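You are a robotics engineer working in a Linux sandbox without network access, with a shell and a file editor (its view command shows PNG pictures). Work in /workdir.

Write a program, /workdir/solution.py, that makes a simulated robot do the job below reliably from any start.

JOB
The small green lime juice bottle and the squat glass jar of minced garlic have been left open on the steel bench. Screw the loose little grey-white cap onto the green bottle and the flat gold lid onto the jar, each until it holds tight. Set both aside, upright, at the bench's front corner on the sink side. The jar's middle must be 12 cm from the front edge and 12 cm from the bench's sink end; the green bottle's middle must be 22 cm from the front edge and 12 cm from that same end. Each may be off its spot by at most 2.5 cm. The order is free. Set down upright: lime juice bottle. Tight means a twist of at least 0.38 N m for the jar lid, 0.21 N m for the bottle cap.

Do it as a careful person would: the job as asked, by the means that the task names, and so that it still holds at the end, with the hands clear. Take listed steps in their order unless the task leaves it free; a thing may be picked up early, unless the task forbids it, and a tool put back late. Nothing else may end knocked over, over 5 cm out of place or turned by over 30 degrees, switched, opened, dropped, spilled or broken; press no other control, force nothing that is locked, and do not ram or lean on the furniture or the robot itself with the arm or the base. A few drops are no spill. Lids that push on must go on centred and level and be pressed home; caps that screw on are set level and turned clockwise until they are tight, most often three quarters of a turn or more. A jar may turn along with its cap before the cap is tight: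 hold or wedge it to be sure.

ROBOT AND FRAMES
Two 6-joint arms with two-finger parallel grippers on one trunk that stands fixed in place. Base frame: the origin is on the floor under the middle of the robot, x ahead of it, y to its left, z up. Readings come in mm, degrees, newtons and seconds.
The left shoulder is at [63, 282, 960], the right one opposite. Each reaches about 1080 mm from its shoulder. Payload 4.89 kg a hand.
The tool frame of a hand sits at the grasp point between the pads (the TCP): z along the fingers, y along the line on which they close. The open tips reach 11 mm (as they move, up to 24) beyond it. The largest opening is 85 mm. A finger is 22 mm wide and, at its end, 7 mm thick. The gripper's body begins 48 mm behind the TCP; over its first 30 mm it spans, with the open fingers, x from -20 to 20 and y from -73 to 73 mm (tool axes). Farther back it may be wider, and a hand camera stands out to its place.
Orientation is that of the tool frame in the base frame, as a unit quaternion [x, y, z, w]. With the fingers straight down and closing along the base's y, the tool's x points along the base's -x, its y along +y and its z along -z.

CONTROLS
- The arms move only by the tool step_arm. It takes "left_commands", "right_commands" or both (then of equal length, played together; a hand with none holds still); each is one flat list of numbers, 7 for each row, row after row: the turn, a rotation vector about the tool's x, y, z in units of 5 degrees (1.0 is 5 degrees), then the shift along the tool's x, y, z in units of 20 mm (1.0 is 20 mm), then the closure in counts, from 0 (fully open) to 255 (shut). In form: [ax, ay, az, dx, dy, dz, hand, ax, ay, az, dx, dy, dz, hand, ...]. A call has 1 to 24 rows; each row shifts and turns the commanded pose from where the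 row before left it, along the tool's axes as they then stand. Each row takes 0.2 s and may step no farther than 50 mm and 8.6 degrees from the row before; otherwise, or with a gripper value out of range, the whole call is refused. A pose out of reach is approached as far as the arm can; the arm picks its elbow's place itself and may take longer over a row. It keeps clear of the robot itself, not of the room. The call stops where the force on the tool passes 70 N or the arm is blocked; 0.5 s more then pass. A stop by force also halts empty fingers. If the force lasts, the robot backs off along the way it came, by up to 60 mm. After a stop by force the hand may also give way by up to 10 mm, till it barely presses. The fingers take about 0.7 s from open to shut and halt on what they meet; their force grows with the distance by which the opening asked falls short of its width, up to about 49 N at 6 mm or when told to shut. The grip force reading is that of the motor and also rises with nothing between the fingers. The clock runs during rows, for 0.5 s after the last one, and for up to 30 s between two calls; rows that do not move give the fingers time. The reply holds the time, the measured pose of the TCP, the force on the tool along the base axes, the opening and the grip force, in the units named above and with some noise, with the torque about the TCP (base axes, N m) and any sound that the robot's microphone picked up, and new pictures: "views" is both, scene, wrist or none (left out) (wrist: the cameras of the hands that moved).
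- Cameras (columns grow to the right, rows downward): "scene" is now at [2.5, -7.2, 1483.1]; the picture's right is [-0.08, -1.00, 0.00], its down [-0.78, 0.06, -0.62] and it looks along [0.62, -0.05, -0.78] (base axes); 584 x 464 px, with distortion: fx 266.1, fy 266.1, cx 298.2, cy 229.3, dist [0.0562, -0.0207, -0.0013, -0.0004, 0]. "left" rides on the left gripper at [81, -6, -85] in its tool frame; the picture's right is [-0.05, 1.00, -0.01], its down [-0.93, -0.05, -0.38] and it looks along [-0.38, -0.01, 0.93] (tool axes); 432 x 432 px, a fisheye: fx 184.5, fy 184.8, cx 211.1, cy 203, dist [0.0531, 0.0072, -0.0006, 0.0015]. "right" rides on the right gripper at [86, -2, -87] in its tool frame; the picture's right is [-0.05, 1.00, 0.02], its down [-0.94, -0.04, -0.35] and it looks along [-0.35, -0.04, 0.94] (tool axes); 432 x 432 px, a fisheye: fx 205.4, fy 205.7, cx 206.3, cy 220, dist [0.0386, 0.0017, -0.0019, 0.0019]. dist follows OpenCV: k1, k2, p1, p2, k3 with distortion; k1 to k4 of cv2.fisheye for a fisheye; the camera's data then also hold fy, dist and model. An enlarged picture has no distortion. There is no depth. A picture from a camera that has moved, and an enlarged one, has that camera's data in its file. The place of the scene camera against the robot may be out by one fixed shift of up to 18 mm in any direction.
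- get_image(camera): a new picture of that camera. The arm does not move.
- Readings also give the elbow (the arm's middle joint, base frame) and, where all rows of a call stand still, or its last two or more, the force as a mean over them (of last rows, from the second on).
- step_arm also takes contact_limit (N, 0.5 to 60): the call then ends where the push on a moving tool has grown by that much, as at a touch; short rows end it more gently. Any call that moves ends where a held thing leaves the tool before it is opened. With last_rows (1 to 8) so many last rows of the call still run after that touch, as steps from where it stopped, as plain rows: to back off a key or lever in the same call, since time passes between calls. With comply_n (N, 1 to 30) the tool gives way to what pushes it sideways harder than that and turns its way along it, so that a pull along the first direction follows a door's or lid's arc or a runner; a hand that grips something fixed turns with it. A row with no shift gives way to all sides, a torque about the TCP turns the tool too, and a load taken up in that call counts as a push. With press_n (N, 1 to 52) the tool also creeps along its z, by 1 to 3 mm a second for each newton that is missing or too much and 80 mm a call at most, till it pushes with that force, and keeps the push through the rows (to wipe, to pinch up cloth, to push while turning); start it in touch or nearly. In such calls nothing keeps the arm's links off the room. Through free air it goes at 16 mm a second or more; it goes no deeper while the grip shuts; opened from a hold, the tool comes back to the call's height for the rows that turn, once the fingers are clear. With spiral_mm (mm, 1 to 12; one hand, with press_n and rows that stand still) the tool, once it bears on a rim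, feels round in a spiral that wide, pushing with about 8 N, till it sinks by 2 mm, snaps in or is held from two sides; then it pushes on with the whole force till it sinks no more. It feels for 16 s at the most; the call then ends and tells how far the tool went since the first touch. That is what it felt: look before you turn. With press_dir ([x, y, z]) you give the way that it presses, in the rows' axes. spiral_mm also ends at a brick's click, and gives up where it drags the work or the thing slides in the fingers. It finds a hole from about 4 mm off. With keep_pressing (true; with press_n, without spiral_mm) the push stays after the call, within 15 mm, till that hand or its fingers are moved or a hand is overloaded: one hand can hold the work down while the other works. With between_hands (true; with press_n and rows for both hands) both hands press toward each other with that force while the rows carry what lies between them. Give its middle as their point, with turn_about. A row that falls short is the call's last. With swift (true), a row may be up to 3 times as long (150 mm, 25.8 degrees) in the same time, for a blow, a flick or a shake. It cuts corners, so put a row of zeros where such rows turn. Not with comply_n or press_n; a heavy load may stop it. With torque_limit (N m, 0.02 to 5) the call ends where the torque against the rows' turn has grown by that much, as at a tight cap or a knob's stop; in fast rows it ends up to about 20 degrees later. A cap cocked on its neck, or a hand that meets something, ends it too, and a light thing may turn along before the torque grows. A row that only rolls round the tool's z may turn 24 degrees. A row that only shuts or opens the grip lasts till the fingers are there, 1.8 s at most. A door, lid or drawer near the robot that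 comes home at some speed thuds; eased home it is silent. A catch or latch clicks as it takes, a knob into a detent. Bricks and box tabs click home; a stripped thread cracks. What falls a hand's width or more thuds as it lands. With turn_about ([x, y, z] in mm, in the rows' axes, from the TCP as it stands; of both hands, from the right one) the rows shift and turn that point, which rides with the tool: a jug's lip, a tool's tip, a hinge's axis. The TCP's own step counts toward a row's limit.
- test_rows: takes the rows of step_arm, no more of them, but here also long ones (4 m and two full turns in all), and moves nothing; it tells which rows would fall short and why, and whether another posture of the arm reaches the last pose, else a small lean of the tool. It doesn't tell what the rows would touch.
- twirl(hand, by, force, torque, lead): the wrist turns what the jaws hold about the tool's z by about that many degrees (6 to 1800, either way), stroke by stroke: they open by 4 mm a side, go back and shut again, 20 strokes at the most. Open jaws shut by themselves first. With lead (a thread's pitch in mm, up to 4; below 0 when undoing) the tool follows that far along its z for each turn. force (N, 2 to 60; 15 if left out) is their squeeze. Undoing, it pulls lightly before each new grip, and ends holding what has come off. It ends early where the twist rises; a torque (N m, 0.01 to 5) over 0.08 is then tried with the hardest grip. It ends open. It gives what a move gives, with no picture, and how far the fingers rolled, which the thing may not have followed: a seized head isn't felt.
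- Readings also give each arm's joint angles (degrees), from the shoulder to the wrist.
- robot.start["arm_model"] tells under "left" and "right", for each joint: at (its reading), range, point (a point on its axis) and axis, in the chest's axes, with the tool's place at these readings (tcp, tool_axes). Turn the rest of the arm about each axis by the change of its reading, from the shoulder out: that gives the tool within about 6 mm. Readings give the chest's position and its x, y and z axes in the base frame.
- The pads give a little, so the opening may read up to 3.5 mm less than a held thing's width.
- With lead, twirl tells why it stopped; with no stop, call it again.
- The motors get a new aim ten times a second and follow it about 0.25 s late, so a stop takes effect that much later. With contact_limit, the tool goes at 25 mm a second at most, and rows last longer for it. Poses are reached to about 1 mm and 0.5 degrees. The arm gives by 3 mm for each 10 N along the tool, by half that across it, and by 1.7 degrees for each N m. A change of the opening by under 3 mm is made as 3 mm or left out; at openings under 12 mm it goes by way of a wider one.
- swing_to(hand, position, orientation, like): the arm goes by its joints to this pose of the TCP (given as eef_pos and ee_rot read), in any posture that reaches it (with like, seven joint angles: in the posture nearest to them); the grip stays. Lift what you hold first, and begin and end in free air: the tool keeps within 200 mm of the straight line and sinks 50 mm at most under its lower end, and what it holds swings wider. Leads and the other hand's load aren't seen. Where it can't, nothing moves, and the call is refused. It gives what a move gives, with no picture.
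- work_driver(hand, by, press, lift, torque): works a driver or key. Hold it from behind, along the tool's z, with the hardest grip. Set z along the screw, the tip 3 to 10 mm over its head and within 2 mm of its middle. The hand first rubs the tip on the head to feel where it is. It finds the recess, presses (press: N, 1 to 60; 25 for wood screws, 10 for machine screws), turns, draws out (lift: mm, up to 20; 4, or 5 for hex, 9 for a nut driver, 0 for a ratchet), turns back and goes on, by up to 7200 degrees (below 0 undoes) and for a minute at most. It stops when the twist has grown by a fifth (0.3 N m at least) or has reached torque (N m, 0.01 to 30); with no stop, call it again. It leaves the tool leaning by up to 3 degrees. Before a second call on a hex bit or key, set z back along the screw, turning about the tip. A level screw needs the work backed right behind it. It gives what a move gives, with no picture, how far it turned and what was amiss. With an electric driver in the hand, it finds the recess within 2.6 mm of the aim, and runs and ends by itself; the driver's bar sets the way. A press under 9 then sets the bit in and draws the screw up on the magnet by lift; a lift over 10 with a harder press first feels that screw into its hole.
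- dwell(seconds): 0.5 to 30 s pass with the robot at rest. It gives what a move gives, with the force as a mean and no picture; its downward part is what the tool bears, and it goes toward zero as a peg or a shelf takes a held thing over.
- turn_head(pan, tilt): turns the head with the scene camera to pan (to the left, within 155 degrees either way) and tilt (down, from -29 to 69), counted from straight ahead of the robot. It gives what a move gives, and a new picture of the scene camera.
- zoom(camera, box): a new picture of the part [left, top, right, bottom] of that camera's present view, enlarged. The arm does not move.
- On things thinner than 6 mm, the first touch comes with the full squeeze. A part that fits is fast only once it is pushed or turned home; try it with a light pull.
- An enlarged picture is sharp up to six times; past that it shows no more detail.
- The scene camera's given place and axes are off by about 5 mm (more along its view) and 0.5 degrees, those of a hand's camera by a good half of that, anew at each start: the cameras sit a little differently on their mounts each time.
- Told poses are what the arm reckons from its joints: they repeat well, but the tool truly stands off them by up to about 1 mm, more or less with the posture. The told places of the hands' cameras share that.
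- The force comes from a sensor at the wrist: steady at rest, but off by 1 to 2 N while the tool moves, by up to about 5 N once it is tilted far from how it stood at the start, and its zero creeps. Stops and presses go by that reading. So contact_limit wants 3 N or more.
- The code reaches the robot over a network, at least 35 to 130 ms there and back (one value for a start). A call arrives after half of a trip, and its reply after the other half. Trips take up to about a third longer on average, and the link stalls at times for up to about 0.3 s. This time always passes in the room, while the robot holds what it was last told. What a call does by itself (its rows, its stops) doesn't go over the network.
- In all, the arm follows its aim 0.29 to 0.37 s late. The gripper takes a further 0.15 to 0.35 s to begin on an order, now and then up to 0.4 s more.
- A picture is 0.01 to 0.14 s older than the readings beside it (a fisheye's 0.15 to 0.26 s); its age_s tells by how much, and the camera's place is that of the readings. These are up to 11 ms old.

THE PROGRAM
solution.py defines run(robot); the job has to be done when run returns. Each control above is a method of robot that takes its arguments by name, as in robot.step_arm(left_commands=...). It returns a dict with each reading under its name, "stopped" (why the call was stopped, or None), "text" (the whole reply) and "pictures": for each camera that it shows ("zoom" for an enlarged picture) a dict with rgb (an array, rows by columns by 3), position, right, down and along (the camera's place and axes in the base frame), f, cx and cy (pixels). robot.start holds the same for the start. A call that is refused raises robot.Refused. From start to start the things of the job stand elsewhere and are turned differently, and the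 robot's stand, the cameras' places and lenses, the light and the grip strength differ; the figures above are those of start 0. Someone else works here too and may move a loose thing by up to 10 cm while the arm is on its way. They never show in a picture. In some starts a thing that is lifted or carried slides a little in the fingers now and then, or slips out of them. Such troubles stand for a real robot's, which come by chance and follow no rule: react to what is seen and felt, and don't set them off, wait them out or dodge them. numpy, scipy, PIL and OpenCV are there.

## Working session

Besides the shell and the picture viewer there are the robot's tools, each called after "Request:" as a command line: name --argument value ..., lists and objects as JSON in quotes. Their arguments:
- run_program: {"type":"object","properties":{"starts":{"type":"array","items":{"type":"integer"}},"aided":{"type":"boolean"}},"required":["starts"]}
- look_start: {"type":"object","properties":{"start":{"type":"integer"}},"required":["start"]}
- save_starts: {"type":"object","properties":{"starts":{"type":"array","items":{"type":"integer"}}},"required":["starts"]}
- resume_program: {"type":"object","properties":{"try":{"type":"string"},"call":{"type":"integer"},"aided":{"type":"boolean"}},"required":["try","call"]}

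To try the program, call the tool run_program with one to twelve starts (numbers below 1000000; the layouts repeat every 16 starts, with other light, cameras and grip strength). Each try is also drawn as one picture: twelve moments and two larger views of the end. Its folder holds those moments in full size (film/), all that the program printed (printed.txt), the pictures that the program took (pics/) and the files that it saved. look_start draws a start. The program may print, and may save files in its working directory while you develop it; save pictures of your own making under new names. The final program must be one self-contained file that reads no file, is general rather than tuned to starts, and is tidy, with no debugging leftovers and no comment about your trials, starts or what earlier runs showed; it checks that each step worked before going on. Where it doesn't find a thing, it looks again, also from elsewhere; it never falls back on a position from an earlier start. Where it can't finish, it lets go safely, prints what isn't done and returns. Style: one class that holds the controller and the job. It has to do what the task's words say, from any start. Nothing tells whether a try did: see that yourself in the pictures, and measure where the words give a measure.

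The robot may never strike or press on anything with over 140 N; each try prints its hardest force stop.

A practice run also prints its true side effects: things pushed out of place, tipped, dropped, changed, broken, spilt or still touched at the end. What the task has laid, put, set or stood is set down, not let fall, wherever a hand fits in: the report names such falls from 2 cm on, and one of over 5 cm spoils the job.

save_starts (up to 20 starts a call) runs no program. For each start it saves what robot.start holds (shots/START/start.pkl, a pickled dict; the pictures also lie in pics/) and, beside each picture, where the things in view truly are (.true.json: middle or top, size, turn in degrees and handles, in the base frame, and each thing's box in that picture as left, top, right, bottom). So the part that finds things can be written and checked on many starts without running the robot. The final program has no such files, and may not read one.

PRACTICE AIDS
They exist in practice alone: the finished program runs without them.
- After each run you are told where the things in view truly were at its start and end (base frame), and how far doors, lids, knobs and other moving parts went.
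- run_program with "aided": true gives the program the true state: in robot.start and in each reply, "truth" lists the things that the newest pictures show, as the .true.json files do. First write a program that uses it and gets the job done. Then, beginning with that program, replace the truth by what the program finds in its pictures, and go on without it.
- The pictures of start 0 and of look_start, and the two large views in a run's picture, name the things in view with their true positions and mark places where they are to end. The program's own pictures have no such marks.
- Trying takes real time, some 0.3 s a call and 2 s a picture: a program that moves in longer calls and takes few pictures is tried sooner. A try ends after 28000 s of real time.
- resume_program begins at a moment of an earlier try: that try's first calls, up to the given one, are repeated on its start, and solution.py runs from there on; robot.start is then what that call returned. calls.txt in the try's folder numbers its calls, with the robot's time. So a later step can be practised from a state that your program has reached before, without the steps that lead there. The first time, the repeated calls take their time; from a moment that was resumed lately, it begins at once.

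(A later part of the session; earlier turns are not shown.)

```bash
cd /workdir && cat core.py
```

```text
"""Screw the lid onto the garlic jar and the cap onto the lime juice bottle, and set both aside.

Lengths are in mm, angles in degrees, forces in N and twists in N m. Places are in the base frame.
"""
import cv2
import numpy as np
from scipy import ndimage, optimize
from scipy.spatial.transform import Rotation

HANDS = ("left", "right")
OTHER = {"left": "right", "right": "left"}
CAP_OF = {"jar": "lid", "bottle": "cap"}
TIGHT = {"jar": 0.38, "bottle": 0.21}
GOAL = {"jar": (120, 120), "bottle": (220, 120)}  # from the front edge, from the sink end

# Rough sizes. They guide the search; whatever has to be exact is seen or felt.
RADIUS = {"jar": 32, "bottle": 27, "lid": 27, "cap": 12}
HEIGHT = {"jar": 47, "bottle": 86, "lid": 10.5, "cap": 23}
SINK = {"jar": 4, "bottle": 8.5}  # how far a centred cap drops over the neck
GRIP_LEVEL = {"jar": 30, "bottle": 48, "lid": 21, "cap": 26.5}  # of the tool's point over the foot
BERTH = {"jar": 95, "bottle": 112, "lid": 0, "cap": 60}  # room that a laden hand leaves a thing
BEVEL = 4  # width of the bench's rounded edge
WORKTOP = (760, 1020)  # the bench's top is sought between these heights

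TRAVEL = 160  # height of an empty hand over the bench
LIFT = 18  # height of a carried thing over the bench
HOLD_DEPTH = 70  # this near the front edge, a level hand's camera hangs clear of the bench
OPEN, SHUT = 85.0, 0.0
STILL = (0, 0, 0), (0, 0, 0)  # a row with no turn and no shift
TRIES = 14


class CapJob:
    """Drives both arms, finds the things and does the job."""

    def __init__(self, robot):
        self.robot = robot
        self.now = dict(robot.start)
        self.aim = {hand: self.pose(hand) for hand in HANDS}
        self.jaws = dict.fromkeys(HANDS, OPEN)
        self.mount = {hand: self.camera_on_tool(hand) for hand in HANDS}
        self.arm = {hand: self.arm_sizes(hand) for hand in HANDS}
        self.camera_error = {}
        self.scene_error = np.zeros(2)
        self.bench = float(np.mean(WORKTOP))
        self.corner = None
        self.bench_axes = None
        self.place = {}
        self.clutter = {}
        self.cap_level = {}
        self.cap_width = {}
        self.load = {}
        self.holder = None
        self.tight = set()
        self.aside = set()

    # ------------------------------------------------------------------ the job

    def run(self):
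        if self.attempt(self.find_bench):
            for name in RADIUS:
                self.attempt(self.find, name)
            for vessel in CAP_OF:
                self.attempt(self.finish, vessel)
            for vessel in sorted(self.aside):
                self.attempt(self.set_aside, vessel)
        self.attempt(self.clear_hands)
        undone = [f"the {v} is not closed tight" for v in CAP_OF if v not in self.tight]
        undone += [f"the {v} is not on its spot" for v in CAP_OF if v not in self.aside]
        print("Not done: " + "; ".join(undone) if undone else "Both are closed tight and set aside.")

    def attempt(self, step, *args):
        """Run a step. Where it fails, free the hands and begin it again, unless a thing is lost."""
        for count in range(TRIES):
            try:
                if count:
                    self.clear_hands()
                step(*args)
                return True
            except (RuntimeError, self.robot.Refused) as trouble:
                print("Trouble:", trouble)
            except LookupError as trouble:
                print("Giving up:", trouble)
                break
        return False

    def finish(self, vessel):
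        """Do what is left to do for one vessel."""
        if vessel not in self.cap_level:
            self.put_cap_on(vessel)
        if vessel not in self.tight:
            self.tighten(vessel)
        self.set_aside(vessel)

    def find_bench(self):
        """Feel the bench's height and measure its front corner on the sink side."""
        hand = "right"
        self.clear_hands()
        tiles = self.scene_tiles()
        corner, axes = self.find_corner(tiles, (700, -100), (330, 520))
        middle = corner + np.array([150, 150]) @ axes
        pictures = []
        for side in (-90, 90):
            self.camera_over(hand, middle, WORKTOP[1] + 130, self.azimuth(hand, middle) + side)
            pictures.append(self.snap(hand, [*middle, self.bench], 28))
        view = self.plan_view(pictures[1:], middle, self.bench, 170, 1.0)
        room = ndimage.distance_transform_edt(~self.cluttered(view) & view["seen"])
        worth = np.minimum(room, 110) - 0.2 * np.linalg.norm(view["xy"] - middle, axis=-1)
        best = np.unravel_index(worth.argmax(), worth.shape)
        self.require(room[best] > 65, "no bare place on the bench to touch")
        spot = view["xy"][best]
        self.move(hand, [*spot, WORKTOP[1] + 20], self.downward(0))
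        self.require(self.lower(hand, WORKTOP[0], pace=5), "the bench was not felt")
        self.rise(hand, 4)
        self.bench = self.feel_height(hand, self.pose(hand)[0][2] - 12)
        (first, axes), (second, other_axes) = (self.find_corner([p], middle, 250) for p in pictures)
        self.require(np.linalg.norm(first - second) < 30, "the views of the corner disagree")
        axes = axes + other_axes
        self.corner, self.bench_axes = (first + second) / 2, axes / np.linalg.norm(axes[0])
        self.scene_error = self.corner - self.find_corner(tiles, (700, -100), (330, 520))[0]
        self.rise_clear(hand)
        self.survey(tiles)

    def put_cap_on(self, vessel):
        """Set the cap on the vessel's neck and run it most of the way down the thread."""
        cap = CAP_OF[vessel]
        hand = self.gather(vessel)
        sighted = self.sight(hand, vessel)
        rim = self.feel_rim(hand, vessel)
        self.pinpoint(hand, vessel)
        self.require(np.linalg.norm(self.place[vessel] - sighted) < 4, f"the {vessel} is no longer where it was")
        self.sight(hand, cap)
        self.pinpoint(hand, cap)
        hang = self.grasp(hand, cap)
        position, turn = self.pose(hand)
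        offset = np.array([(self.place[cap] - position[:2]) @ turn[:2, 0], 0, hang])
        as_taken = self.cap_in_hand(hand, cap, hang)

        yaw = self.free_side(hand, vessel)
        turn = self.downward(yaw)
        self.carry(hand, self.place[vessel] - self.camera_offset(hand, vessel, turn), turn)
        self.rise(hand, rim + hang + 7 - self.aim[hand][0][2])
        seen = self.measure(hand, vessel, self.place[vessel])
        self.require(seen is not None, f"the {vessel} is no longer where it was")
        self.place[vessel] = seen + turn[:2, :2] @ self.camera_error[hand, vessel]
        turn = self.downward(self.azimuth(hand, self.place[vessel]) + 100)
        self.move(hand, np.r_[self.place[vessel], rim + 7] - turn @ offset, turn, pace=20)
        slid = np.linalg.norm(self.cap_in_hand(hand, cap, hang) - as_taken)
        self.require(slid < 1.5, f"the {cap} slid in the fingers")

        self.seat(hand, vessel, rim, offset)
        self.start_thread(hand, cap)
        self.cap_level[vessel] = self.pose(hand)[0][2] - self.bench
        self.cap_width[vessel] = self.width(hand)
        del self.place[cap]
        self.let_go(hand)

    def tighten(self, vessel):
        """Hold the vessel with one hand and turn its cap home with the other."""
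        cap = CAP_OF[vessel]
        hand = self.nearer_hand(self.whereabouts(vessel))
        spot = self.holding_spot(vessel)
        if np.linalg.norm(self.sight(hand, vessel) - spot) > 8:
            self.relocate(hand, vessel, spot)
            self.sight(hand, vessel)
        place = self.place[vessel]
        self.require(np.linalg.norm(place - spot) < 12, f"the {vessel} is not where it can be held")
        wound_back = self.downward(self.azimuth(hand, place) + 60)
        self.move(hand, [*place, self.bench + TRAVEL], wound_back)
        self.hold(OTHER[hand], vessel)
        self.set_jaws(hand, 2 * RADIUS[cap] + 16)
        level = self.bench + self.cap_level[vessel]
        self.move(hand, [*place, level + 35])
        self.require(not self.lower(hand, level), f"the fingers met the {cap}'s top")
        rest = self.twist(hand)
        self.set_jaws(hand, SHUT)
        if self.width(hand) < self.cap_width[vessel] - 3:
            del self.cap_level[vessel]
            raise RuntimeError(f"the {cap} has come off")
        self.require(self.turn_home(hand, vessel, rest) > 1.1 * TIGHT[vessel], f"the {cap} does not come tight")
        self.tight.add(vessel)
        self.let_go(hand)
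        self.end_hold()

    def set_aside(self, vessel):
        """Stand the vessel on its spot, unless it is seen to stand there."""
        goal = self.corner + np.array(GOAL[vessel]) @ self.bench_axes
        hand = self.nearer_hand(goal)
        self.aside.discard(vessel)
        if not self.handy(hand, self.whereabouts(vessel)):
            self.bring_to_middle(vessel)
        if np.linalg.norm(self.sight(hand, vessel) - goal) > 8:
            self.relocate(hand, vessel, goal)
            self.require(np.linalg.norm(self.sight(hand, vessel) - goal) < 8, f"the {vessel} is off its spot")
        self.aside.add(vessel)

    # ------------------------------------------------------------------ parts of the job

    def gather(self, vessel):
        """See that one hand can reach the vessel and its cap, with room to turn. Return that hand."""
        pair = (vessel, CAP_OF[vessel])
        places = [self.whereabouts(name) for name in pair]
        hand = min(HANDS, key=lambda h: max(self.distance(h, place) for place in places))
        neighbours = [self.place[name] for name in CAP_OF if name != vessel and name in self.place]
        hemmed_in = any(np.linalg.norm(other - places[0]) < 95 for other in neighbours)
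        for name, place in zip(pair, places):
            if not self.handy(hand, place) or (name == vessel and hemmed_in):
                self.bring_to_middle(name)
        return hand

    def bring_to_middle(self, name):
        """Move a thing to a free place that both hands can reach."""
        hand = self.nearer_hand(self.place[name])
        self.sight(hand, name)
        spots = [self.on_bench(depth, y) for depth in (100, 130, 160) for y in range(-100, 101, 20)]
        spots = [spot for spot in spots if all(self.handy(h, spot) for h in HANDS)]
        self.require(spots, "no place that both hands can reach")
        spot = max(spots, key=lambda s: min(self.room_at(s, name), 150) - 0.1 * abs(s[1]))
        self.relocate(hand, name, spot)

    def holding_spot(self, vessel):
        """A free place by the front edge, between the arms."""
        spots = [self.on_bench(HOLD_DEPTH, y) for y in range(-160, 161, 20)]
        spot = max(spots, key=lambda s: min(self.room_at(s, vessel), 150) - 0.1 * abs(s[1]))
        self.require(self.room_at(spot, vessel) > 105, f"no room to hold the {vessel}")
        return spot

    def feel_rim(self, hand, vessel):
        """Touch the vessel's rim with the fingertips and return its height."""
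        place, expected = self.place[vessel], self.bench + HEIGHT[vessel]
        self.set_jaws(hand, 2 * RADIUS[CAP_OF[vessel]] - 17)
        self.move(hand, [*place, self.bench + TRAVEL], self.grip_turn(hand, vessel, expected))
        self.move(hand, [*place, expected + 42])
        rim = self.feel_height(hand, expected + 8)
        self.rise_clear(hand)
        return rim

    def seat(self, hand, vessel, rim, offset):
        """Lower the cap where the neck most likely is, again and again, until it drops over it."""
        turn = self.aim[hand][1]
        on_rim = np.r_[self.place[vessel], rim] - turn @ offset
        cell, play = 0.2, 0.75
        grid = np.moveaxis(np.mgrid[-4:4:cell, -4:4:cell], 0, -1)
        chance = (1 + np.sum(grid ** 2, axis=-1) / 0.5) ** -2
        for _ in range(24):
            odds = ndimage.gaussian_filter(chance, 0.5 / cell)
            trial = grid[np.unravel_index(odds.argmax(), odds.shape)]
            self.move(hand, on_rim + np.r_[trial, 3], turn)
            self.require(self.lower(hand, on_rim[2] - SINK[vessel] - 4, pace=1.2, force=3), "the neck was not felt")
            reached = self.pose(hand)[0] - on_rim
            if reached[2] < -0.6 * SINK[vessel]:
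                self.place[vessel] = self.place[vessel] + reached[:2]
                return
            chance[np.linalg.norm(grid - reached[:2], axis=-1) < play] *= 0.1
            self.rise(hand, 3 - reached[2])
        raise RuntimeError(f"the {CAP_OF[vessel]} does not drop over the neck")

    def start_thread(self, hand, cap):
        """Turn the seated cap until it is felt to go down. The press keeps the vessel from turning along."""
        position, turn = self.aim[hand]
        sunk = 0
        for force in (10, 18, 26):
            self.press(hand, force)
            before = self.pose(hand)[0][2]
            jammed = self.roll(hand, 210, 15, press_n=force, torque_limit=0.15)
            sunk += before - self.pose(hand)[0][2]
            self.press(hand, 1)
            if sunk > 0.8:
                return
            if jammed:
                self.move(hand, position, turn)
                break
            self.regrip(hand, cap, turn)
        raise RuntimeError(f"the {cap} does not run on the thread")

    def turn_home(self, hand, vessel, rest):
        """Turn the gripped cap to its stop. Return the greatest steady twist that it bore."""
        tight, wound_back = TIGHT[vessel], self.aim[hand][1]
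        for _ in range(3):
            if self.roll(hand, 144, 1.5, lead=3, torque_limit=tight):
                break
            self.regrip(hand, CAP_OF[vessel], wound_back)
        twists = [0]
        for _ in range(45):
            self.roll(hand, 0.7, 0.7, lead=3)
            twists.append(self.twist(hand) - rest)
            at_stop = twists[-1] - twists[-2] > 0.08
            if twists[-1] > (1.6 if at_stop else 2.5) * tight:
                break
        return max(twists)

    def regrip(self, hand, cap, turn):
        self.set_jaws(hand, self.width(hand) + 10)
        self.move(hand, self.aim[hand][0], turn)
        self.close_on(hand, cap)

    def hold(self, hand, vessel):
        """Take the vessel's body from the front, the hand nearly level and its camera underneath."""
        goal, way_in, turn = self.holding_poses(hand, self.place[vessel])
        self.holder = hand, way_in
        for position in way_in:
            self.move(hand, position, turn)
        self.confirm(OTHER[hand], vessel)
        self.require(not self.glide(hand, goal, pace=5, contact_limit=6), "the holding hand met something")
        self.close_on(hand, vessel)

    def holding_poses(self, hand, place):
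        inward, up = np.r_[self.bench_axes[0], 0], np.array([0, 0, 1.0])
        dip = np.radians(10)
        along, camera = np.cos(dip) * inward - np.sin(dip) * up, -np.sin(dip) * inward - np.cos(dip) * up
        goal = np.r_[place, self.bench + 21]
        aside = np.array([0, np.sign(self.arm[hand]["base"][1]), 0])
< truncated lines 314-669 >
...sum(profile(c) ** 4) ** 0.25, middle, method="Nelder-Mead",
                                   options={"initial_simplex": start, "xatol": 0.01}).x
        return np.r_[centre, radii[profile(centre).argmax()]]

    def find_corner(self, pictures, middle, scope):
        """The bench's front corner at the sink, and the directions inward from its two edges."""
        view = self.plan_view(pictures, middle, self.bench, scope, 1.0)
        points, edges = view["xy"][view["seen"]] - middle, view["edges"][view["seen"]]

        def lines(angle, chosen):
            normal = np.array([np.cos(angle), np.sin(angle)])
            index = np.rint(points[chosen] @ normal + 1000).astype(int)
            votes = np.bincount(index, (edges[chosen] * np.exp(-2j * angle)).real, 2000)
            counts = np.bincount(index, minlength=2000)
            return ndimage.uniform_filter1d(votes / np.maximum(counts, 0.5 * counts.max()), 2)

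        def innermost(strength):
            self.require(strength.max() > 0.2, "the bench's edge was not seen")
            peaks = (strength == ndimage.maximum_filter1d(strength, 9)) & (strength > 0.5 * strength.max())
            return np.flatnonzero(peaks)[-1] - 1000.5

        beside = points[:, 1] > -100
        angle = max(np.radians(np.arange(-15, 15, 0.25)), key=lambda a: lines(a, beside).max())
        axes = np.array([[np.cos(angle), np.sin(angle)], [-np.sin(angle), np.cos(angle)]])
        front = innermost(lines(angle, beside))
        depth = points @ axes[0] - front
        end = innermost(lines(angle + np.pi / 2, (depth > 10) & (depth < 300) & (points[:, 1] < -40)))
        return middle + (np.array([front, end]) - BEVEL) @ axes, axes

    def plan_view(self, pictures, middle, z, scope, cell):
        """Redraw pictures as a map of the level z, with its tints against the steel and its sharp edges."""
        sides = [np.arange(-half, half, cell) + centre for centre, half in zip(middle, np.broadcast_to(scope, 2))]
        xy = np.dstack(np.meshgrid(*sides, indexing="ij"))
        total, weights = 0, 0
        for picture in pictures:
            pixels = self.project(picture, np.dstack([xy, np.full(xy.shape[:2], z)])).astype(np.float32)
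            border = np.minimum(pixels, np.subtract(picture["rgb"].shape[1::-1], 1) - pixels).min(axis=-1)
            weight = np.maximum(border, 1e-6)[..., None]
            total = total + weight * cv2.remap(picture["rgb"].astype(np.float32), pixels, None,
                                               cv2.INTER_LINEAR, borderMode=cv2.BORDER_REPLICATE)
            weights = weights + weight
        light = np.log(total / weights + 12).astype(np.float32)
        seen = weights[..., 0] > 3
        self.require(seen.any(), "the place is out of view")
        fine = max(0.9, 0.45 / cell)
        smooth = cv2.GaussianBlur(light, (0, 0), fine)
        tint = smooth @ np.array([[1, 0.5], [-1, 0.5], [0, -1]], np.float32)
        whiteness = smooth.min(axis=-1)[seen]
        steel = tint[seen][whiteness <= max(np.log(200), np.percentile(whiteness, 30))]
        steel = steel[steel[:, 1] < np.percentile(steel[:, 1], 20) + 0.12]
        detail = smooth - cv2.GaussianBlur(light, (0, 0), 5 * fine)
        coarse, sharp = (np.gradient(layer, axis=0) + 1j * np.gradient(layer, axis=1) for layer in (smooth, detail))
        slope = np.mean(coarse * sharp * ((coarse * sharp.conj()).real > 0), axis=-1) * fine ** 2
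        grain = max(10 * np.median(np.abs(slope[seen])), 0.008 ** 2)
        return {"xy": xy, "cell": cell, "seen": seen, "tint": tint - np.median(steel, axis=0),
                "light": smooth[..., 0] - 5, "slope": slope * seen, "edges": slope / (np.abs(slope) + grain) * seen}

    @staticmethod
    def cluttered(view):
        sharp = ndimage.uniform_filter(np.abs(view["edges"]), 3) > 0.6
        return (sharp | (np.linalg.norm(view["tint"], axis=-1) > 0.25)) & view["seen"]

    @staticmethod
    def rings(view, smallest, largest):
        """For each cell, how much of the best circle round it is an edge, and that circle's radius."""
        cell = view["cell"]
        reach = int(largest / cell) + 3
        x, y = np.mgrid[-reach:reach + 1, -reach:reach + 1]
        spin = np.exp(2j * np.arctan2(y, x))
        radii = np.arange(smallest, largest, cell)
        scores = []
        for radius in radii:
            band = np.maximum(1 - np.abs(np.hypot(x, y) - radius / cell), 0)
            kernel = band / band.sum() * spin
            scores.append(sum(cv2.filter2D(np.float32(part(view["edges"])), -1, part(kernel),
                                           borderType=cv2.BORDER_CONSTANT) for part in (np.real, np.imag)))
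        return np.max(scores, axis=0), radii[np.argmax(scores, axis=0)]

    @staticmethod
    def disc_mean(view, values, outer, inner=-1):
        reach = int(outer / view["cell"]) + 1
        radius = np.hypot(*np.mgrid[-reach:reach + 1, -reach:reach + 1]) * view["cell"]
        disc = np.float32((radius > inner) & (radius <= outer))
        return cv2.filter2D(np.float32(values * view["seen"]), -1, disc / disc.sum(), borderType=cv2.BORDER_CONSTANT)

    @staticmethod
    def project(camera, points):
        """The pixels at which a camera sees points."""
        x, y, z = ((points - camera["position"]) @ camera[axis] for axis in ("right", "down", "along"))
        off_axis = np.hypot(x, y) + 1e-9
        if camera.get("model") == "fisheye":
            angle = np.arctan2(off_axis, z)
            scale = angle * np.polyval([*camera["dist"][::-1], 1], angle ** 2) / off_axis
        else:
            scale = 1 / np.maximum(z, 1e-3)
            if camera.get("model") == "radial":
                scale = scale * np.polyval([*camera["dist"][1::-1], 1], (off_axis * scale) ** 2)
        return np.stack([camera["f"] * scale * x + camera["cx"],
                         camera.get("fy", camera["f"]) * scale * y + camera["cy"]], axis=-1)

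    # ------------------------------------------------------------------ moving

    def call(self, control, **arguments):
        reply = getattr(self.robot, control)(**arguments)
        self.now.update(reply)
        return reply

    def play(self, hand, rows, **options):
        """Play rows of turn and shift along the tool's axes. Return why they stopped, if they did."""
        closure = 255 * (1 - self.jaws[hand] / OPEN)
        for first in range(0, len(rows), 24):
            flat = [float(value) for turn, shift in rows[first:first + 24]
                    for value in (*np.divide(turn, 5), *np.divide(shift, 20), closure)]
            if self.call("step_arm", **{f"{hand}_commands": flat}, **options)["stopped"]:
                break
        return self.now["stopped"]

    def glide(self, hand, position, turn=None, pace=45, **options):
        """Go straight to a pose, by `pace` a row. Return why the arm stopped short, if it did."""
        start, first = self.aim[hand]
        position, turn = np.array(position, float), first if turn is None else turn
        # The yaw is counted from the arm's own direction, so the wrist never turns through its limit.
        ahead = self.azimuth(hand, start[:2]), self.azimuth(hand, position[:2])
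        yaw = (ahead[1] + self.wrap(self.yaw_of(turn) - ahead[1])
               - ahead[0] - self.wrap(self.yaw_of(first) - ahead[0]))
        tilt = Rotation.from_matrix(first).inv() * Rotation.from_euler("z", -yaw, True) * Rotation.from_matrix(turn)
        angle = abs(yaw) + np.degrees(tilt.magnitude())
        count = int(max(np.linalg.norm(position - start) / pace, angle / 8.4)) + 1
        turns = [Rotation.from_euler("z", share * yaw, True) * Rotation.from_matrix(first)
                 * Rotation.from_rotvec(share * tilt.as_rotvec()) for share in np.linspace(0, 1, count + 1)]
        rows = [((before.inv() * after).as_rotvec(degrees=True), before.inv().apply(position - start) / count)
                for before, after in zip(turns, turns[1:])]
        stopped = self.play(hand, rows, **options)
        if stopped:
            way = position - start
            position = start + way * ((self.pose(hand)[0] - start) @ way) / max(way @ way, 1e-9)
        self.track(hand, position, turn)
        if hand in self.load and self.width(hand) < self.load[hand]["width"] - 2.5:
            name = self.load.pop(hand)["name"]
            self.place[name] = self.pose(hand)[0][:2]
            raise RuntimeError(f"the {name} slipped out of the fingers")
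        return stopped

    def track(self, hand, position, turn):
        """Note the commanded pose, drawn toward the measured one so that the two cannot drift apart."""
        measured, measured_turn = self.pose(hand)
        shift, twist = measured - position, Rotation.from_matrix(turn.T @ measured_turn).as_rotvec()
        share = 0.25 if np.linalg.norm(shift) < 2.5 and np.degrees(np.linalg.norm(twist)) < 1.5 else 1
        self.aim[hand] = position + share * shift, turn @ Rotation.from_rotvec(share * twist).as_matrix()

    def move(self, hand, position, turn=None, pace=45):
        """Go to a pose through free air, and check that the hand got there."""
        for _ in range(2):
            stopped = self.glide(hand, position, turn, pace)
            self.require(not stopped, stopped)
            if np.linalg.norm(self.pose(hand)[0] - position) < 3:
                return
        raise RuntimeError(f"the {hand} hand fell short of its goal")

    def lower(self, hand, z, pace=2.5, force=4):
        """Go down to z or to a touch. Tell whether there was a touch."""
        return bool(self.glide(hand, [*self.aim[hand][0][:2], z], pace=pace, contact_limit=force))

    def feel_height(self, hand, lowest):
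        """Go down until the fingertips touch, and return the height of what they touch."""
        self.require(self.lower(hand, lowest, pace=2), "the fingers felt nothing")
        position, turn = self.pose(hand)
        return position[2] + turn[2, 2] * self.tip_length(self.width(hand)) - 11 * abs(turn[2, 0])

    def rise(self, hand, by):
        self.move(hand, self.aim[hand][0] + [0, 0, by], pace=15)

    def rise_clear(self, hand):
        position, turn = self.aim[hand]
        if position[2] < self.bench + TRAVEL - 5:
            above = np.r_[position[:2], self.bench + TRAVEL]
            if not self.in_reach(hand, above, turn):
                self.rise(hand, min(55, above[2] - position[2]))
            self.move(hand, self.within_reach(hand, above, turn), pace=30)

    def park(self, hand):
        rest = self.arm[hand]["base"] * [1, 1.15, 1] + [370, 0, 270]
        if np.linalg.norm(self.pose(hand)[0] - rest) > 10:
            self.rise_clear(hand)
            self.jaws[hand] = OPEN
            self.move(hand, rest, self.downward(0))

    def roll(self, hand, angle, pace, lead=0, **options):
        """Turn clockwise about the fingers' axis, following a thread's lead. Tell whether it was stopped."""
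        stopped = self.play(hand, [((0, 0, pace), (0, 0, lead * pace / 360))] * round(angle / pace), **options)
        self.aim[hand] = self.pose(hand)
        return bool(stopped)

    def press(self, hand, force):
        self.play(hand, [STILL] * 8, press_n=force)
        self.aim[hand] = self.pose(hand)

    def set_jaws(self, hand, opening):
        if opening != self.jaws[hand]:
            self.jaws[hand] = opening
            self.play(hand, [STILL])

    def close_on(self, hand, name):
        self.set_jaws(hand, SHUT)
        self.require(abs(self.width(hand) / (2 * RADIUS[name]) - 1) < 0.2, f"the fingers did not close on the {name}")

    def twist(self, hand):
        """The steady twist about the vertical that the hand bears."""
        return self.call("dwell", seconds=0.5)[f"{hand}_ft_torque"][2]

    # ------------------------------------------------------------------ the arms' geometry

    def pose(self, hand):
        return np.array(self.now[f"{hand}_eef_pos"], float), Rotation.from_quat(self.now[f"{hand}_ee_rot"]).as_matrix()

    def width(self, hand):
        return self.now[f"{hand}_grip_width"]

    def arm_sizes(self, hand):
        model = self.robot.start["arm_model"][hand]
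        base, shoulder, _, elbow, wrist, knuckle, flange = np.array(model["point"])
        hinge, roll = np.array(model["axis"])[[1, 6]]
        return {"base": base + self.robot.start["chest position"],
                "length": np.linalg.norm(np.cross(elbow - shoulder, hinge)) + np.linalg.norm(wrist - elbow),
                "offset": (knuckle - base) @ hinge,
                "link": np.linalg.norm(np.cross(flange - knuckle, roll)),
                "tool": abs((model["tcp"] - knuckle) @ roll)}

    def in_reach(self, hand, position, turn):
        """Whether the arm gets to a pose with its elbow still a little bent."""
        arm = self.arm[hand]
        wrist = position - arm["tool"] * turn[:, 2] - arm["base"]
        heading = np.arctan2(wrist[1], wrist[0]) - np.arcsin(np.clip(arm["offset"] / np.hypot(*wrist[:2]), -1, 1))
        hinge = np.array([-np.sin(heading), np.cos(heading), 0])
        link = np.cross(turn[:, 2], hinge)
        span = wrist - arm["offset"] * hinge - arm["link"] * link / np.linalg.norm(link)
        return np.linalg.norm(span) < arm["length"] - 8

    def within_reach(self, hand, position, turn):
        """The position, drawn in toward the shoulder as far as the arm needs."""
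        position = np.array(position, float)
        while not self.in_reach(hand, position, turn) and self.distance(hand, position[:2]) > 400:
            position[:2] += 0.005 * (self.arm[hand]["base"][:2] - position[:2])
        return position

    def handy(self, hand, place):
        """Whether the hand can look at a place and work there with its fingers straight down."""
        return self.in_reach(hand, [*place, self.bench + TRAVEL], self.downward(0))

    def distance(self, hand, place):
        return np.linalg.norm(place - self.arm[hand]["base"][:2])

    def nearer_hand(self, place):
        return min(HANDS, key=lambda hand: self.distance(hand, place))

    def azimuth(self, hand, place):
        return np.degrees(np.arctan2(*(place - self.arm[hand]["base"][:2])[::-1]))

    @staticmethod
    def downward(yaw):
        """Fingers straight down; at yaw 0 they close along y and the camera is on the robot's side."""
        return Rotation.from_euler("z", yaw, degrees=True).as_matrix() @ np.diag([-1.0, 1.0, -1.0])

    @staticmethod
    def yaw_of(turn):
        return np.degrees(np.arctan2(-turn[0, 1], turn[1, 1]))

    @staticmethod
    def wrap(angle):
        return (angle + 180) % 360 - 180

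    @staticmethod
    def tip_length(opening):
        """How far the fingertips reach beyond the tool's point."""
        return np.interp(opening, (10, 24, 35, 44, 54, 64, 75, 85), (24, 23.7, 22.6, 21.5, 19.8, 17.6, 14.4, 10.6))

    @staticmethod
    def require(condition, trouble):
        if not condition:
            raise RuntimeError(trouble)


def run(robot):
    CapJob(robot).run()
```

```bash
cd /workdir; cat tools/mk.sh tools/dbg.py tools/lg.sh tools/ed.py; ls runs | tail -30
```

```text
#!/bin/sh
cd /workdir && cat core.py tools/dbg.py $1 > solution.py && python3 -m py_compile solution.py


# ---- dev wrapper
import functools, pickle, time
np.set_printoptions(precision=2, suppress=True, linewidth=200)
_N = {'lid': 'jar lid', 'jar': 'garlic jar', 'bottle': 'lime juice bottle', 'cap': 'bottle cap'}
_f = lambda a: np.round(np.array(a, float), 2).tolist()


class Dbg(CapJob):
    depth = 0
    n = 0

    def __init__(self, robot):
        self.T = {}
        self.logf = open('log.txt', 'w')
        self.sums = []
        self.note(robot.start)
        super().__init__(robot)

    def log(self, *a):
        print('  ' * self.depth, *a, file=self.logf, flush=True)

    def note(self, rep):
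        for t in rep.get('truth') or []:
            o = self.T.get(t['name'])
            self.T[t['name']] = t
            if t['name'] in _N.values() and (o is None or np.linalg.norm(np.subtract(o['centre'], t['centre'])) > .25 or abs(o['yaw'] - t['yaw']) > 1):
                self.log('      T', t['name'], t['centre'], 'yaw', t['yaw'], 'tilt', t.get('tilt'), t.get('foot_top_z'), t['size'] if o is None else '')

    def call(self, control, **k):
        self.n += 1
        rep = super().call(control, **k)
        h = 'left' if 'left_commands' in k else 'right' if 'right_commands' in k else k.get('hand')
        o = {a: b for a, b in k.items() if 'commands' not in a}
        snd = [l for l in rep['text'].split('\n') if 'sound' in l.lower() or 'heard' in l.lower()]
        if h:
            self.log(f'#{self.n} t{rep["t"]:.0f}', h[0], len(k.get(h + '_commands', [])) // 7, o or '', rep[h + '_eef_pos'], 'yaw %.1f' % self.yaw_of(self.pose(h)[1]), 'F', rep[h + '_wrist_force'], 'M', rep[h + '_ft_torque'], 'w', rep[h + '_grip_width'], (rep['stopped'] or '')[:90], snd or '')
        elif control == 'dwell':
            self.log(f'#{self.n} dwell', *[(x[0], rep[x + '_wrist_force'], rep[x + '_ft_torque']) for x in HANDS], snd or '')
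        else:
            self.log(f'#{self.n}', control, o, snd or '')
            if control == 'zoom' and self.T:
                pickle.dump(dict(pic=rep['pictures']['zoom'], T=dict(self.T), bench=self.bench, cam=k['camera'], st={a: b for a, b in self.now.items() if a != 'pictures'}), open(f'z{self.n}.pkl', 'wb'))
        self.note(rep)
        return rep

    def err(self, name):
        if name in self.place and _N.get(name) in self.T:
            return _f(self.place[name] - self.T[_N[name]]['centre'][:2])


def _wrap(m):
    f = getattr(CapJob, m)

    @functools.wraps(f)
    def g(self, *a, **k):
        names = [x for x in a if isinstance(x, str)]
        self.log('>', m, *names)
        self.depth += 1
        n0 = self.n
        try:
            r = f(self, *a, **k)
        except Exception as e:
            self.depth -= 1
            self.log('!', m, repr(e)[:200])
            raise
        self.depth -= 1
        th = [x for x in names if x in _N]
        self.log('<', m, *names, '' if r is None else str(r).replace('\n', ''), *(('place', self.place.get(th[0]), 'err', self.err(th[0])) if th else ()))
        if m == 'seat':
            self.sums.append(f'{th[0]} probes {(self.n - n0 + 1) // 3}')
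        if m == 'find_bench':
            self.log('BENCH', self.bench, self.corner, self.bench_axes[0], self.T.get('packing bench', {}).get('top'), self.place)
        if m == 'twist':
            self.tw = getattr(self, 'tw', []) + [r]
        if m == 'tighten':
            self.sums.append(f'{th[0]} twist {max(self.tw):.2f}/{len(self.tw)}')
            self.tw = []
        return r
    setattr(Dbg, m, g)


for _m in ('find_bench put_cap_on tighten set_aside gather bring_to_middle feel_rim seat hold end_hold relocate grasp carry put_down clear_hands '
           'find start_thread survey glance sight pinpoint measure confirm cap_in_hand find_corner twist').split() + globals().get('_MORE', []):
    if hasattr(CapJob, _m):
        _wrap(_m)


def run(robot):
    j = Dbg(robot)
    t = time.process_time()
    j.run()
    goals = {v: _f(j.corner + np.array(GOAL[v]) @ j.bench_axes) for v in GOAL} if j.corner is not None else None
    print('calls', j.n, 't', j.now['t'], 'cpu %.0f' % (time.process_time() - t), j.sums, goals)
#!/bin/sh
grep -vE '^ *(>|#[0-9]+ zoom)' $1/log.txt | sed 's/stopped in row \([0-9]*\) ([a-z]* hand): the force on the tool changed.*/TOUCH \1/; s/  */ /g' | cut -c1-190
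s=open('/workdir/core.py').read()
def rep(a,b,n=1):
    global s
    assert s.count(a)==n,(a,s.count(a))
    s=s.replace(a,b)
def between(a,b,new):
    global s
    i=s.index(a); j=s.index(b,i); s=s[:i]+new+s[j:]
def save(): open('/workdir/core.py','w').write(s)
011_start3
011_start4
011_start5
011_start6
011_start7
011_start8
012_start10
012_start11
012_start12
012_start13
012_start14
012_start15
012_start4
012_start6
012_start8
012_start9
013_start10
014_start10
015_start16
015_start17
015_start18
015_start19
015_start20
015_start21
015_start22
015_start23
015_start24
015_start25
015_start26
015_start27
```

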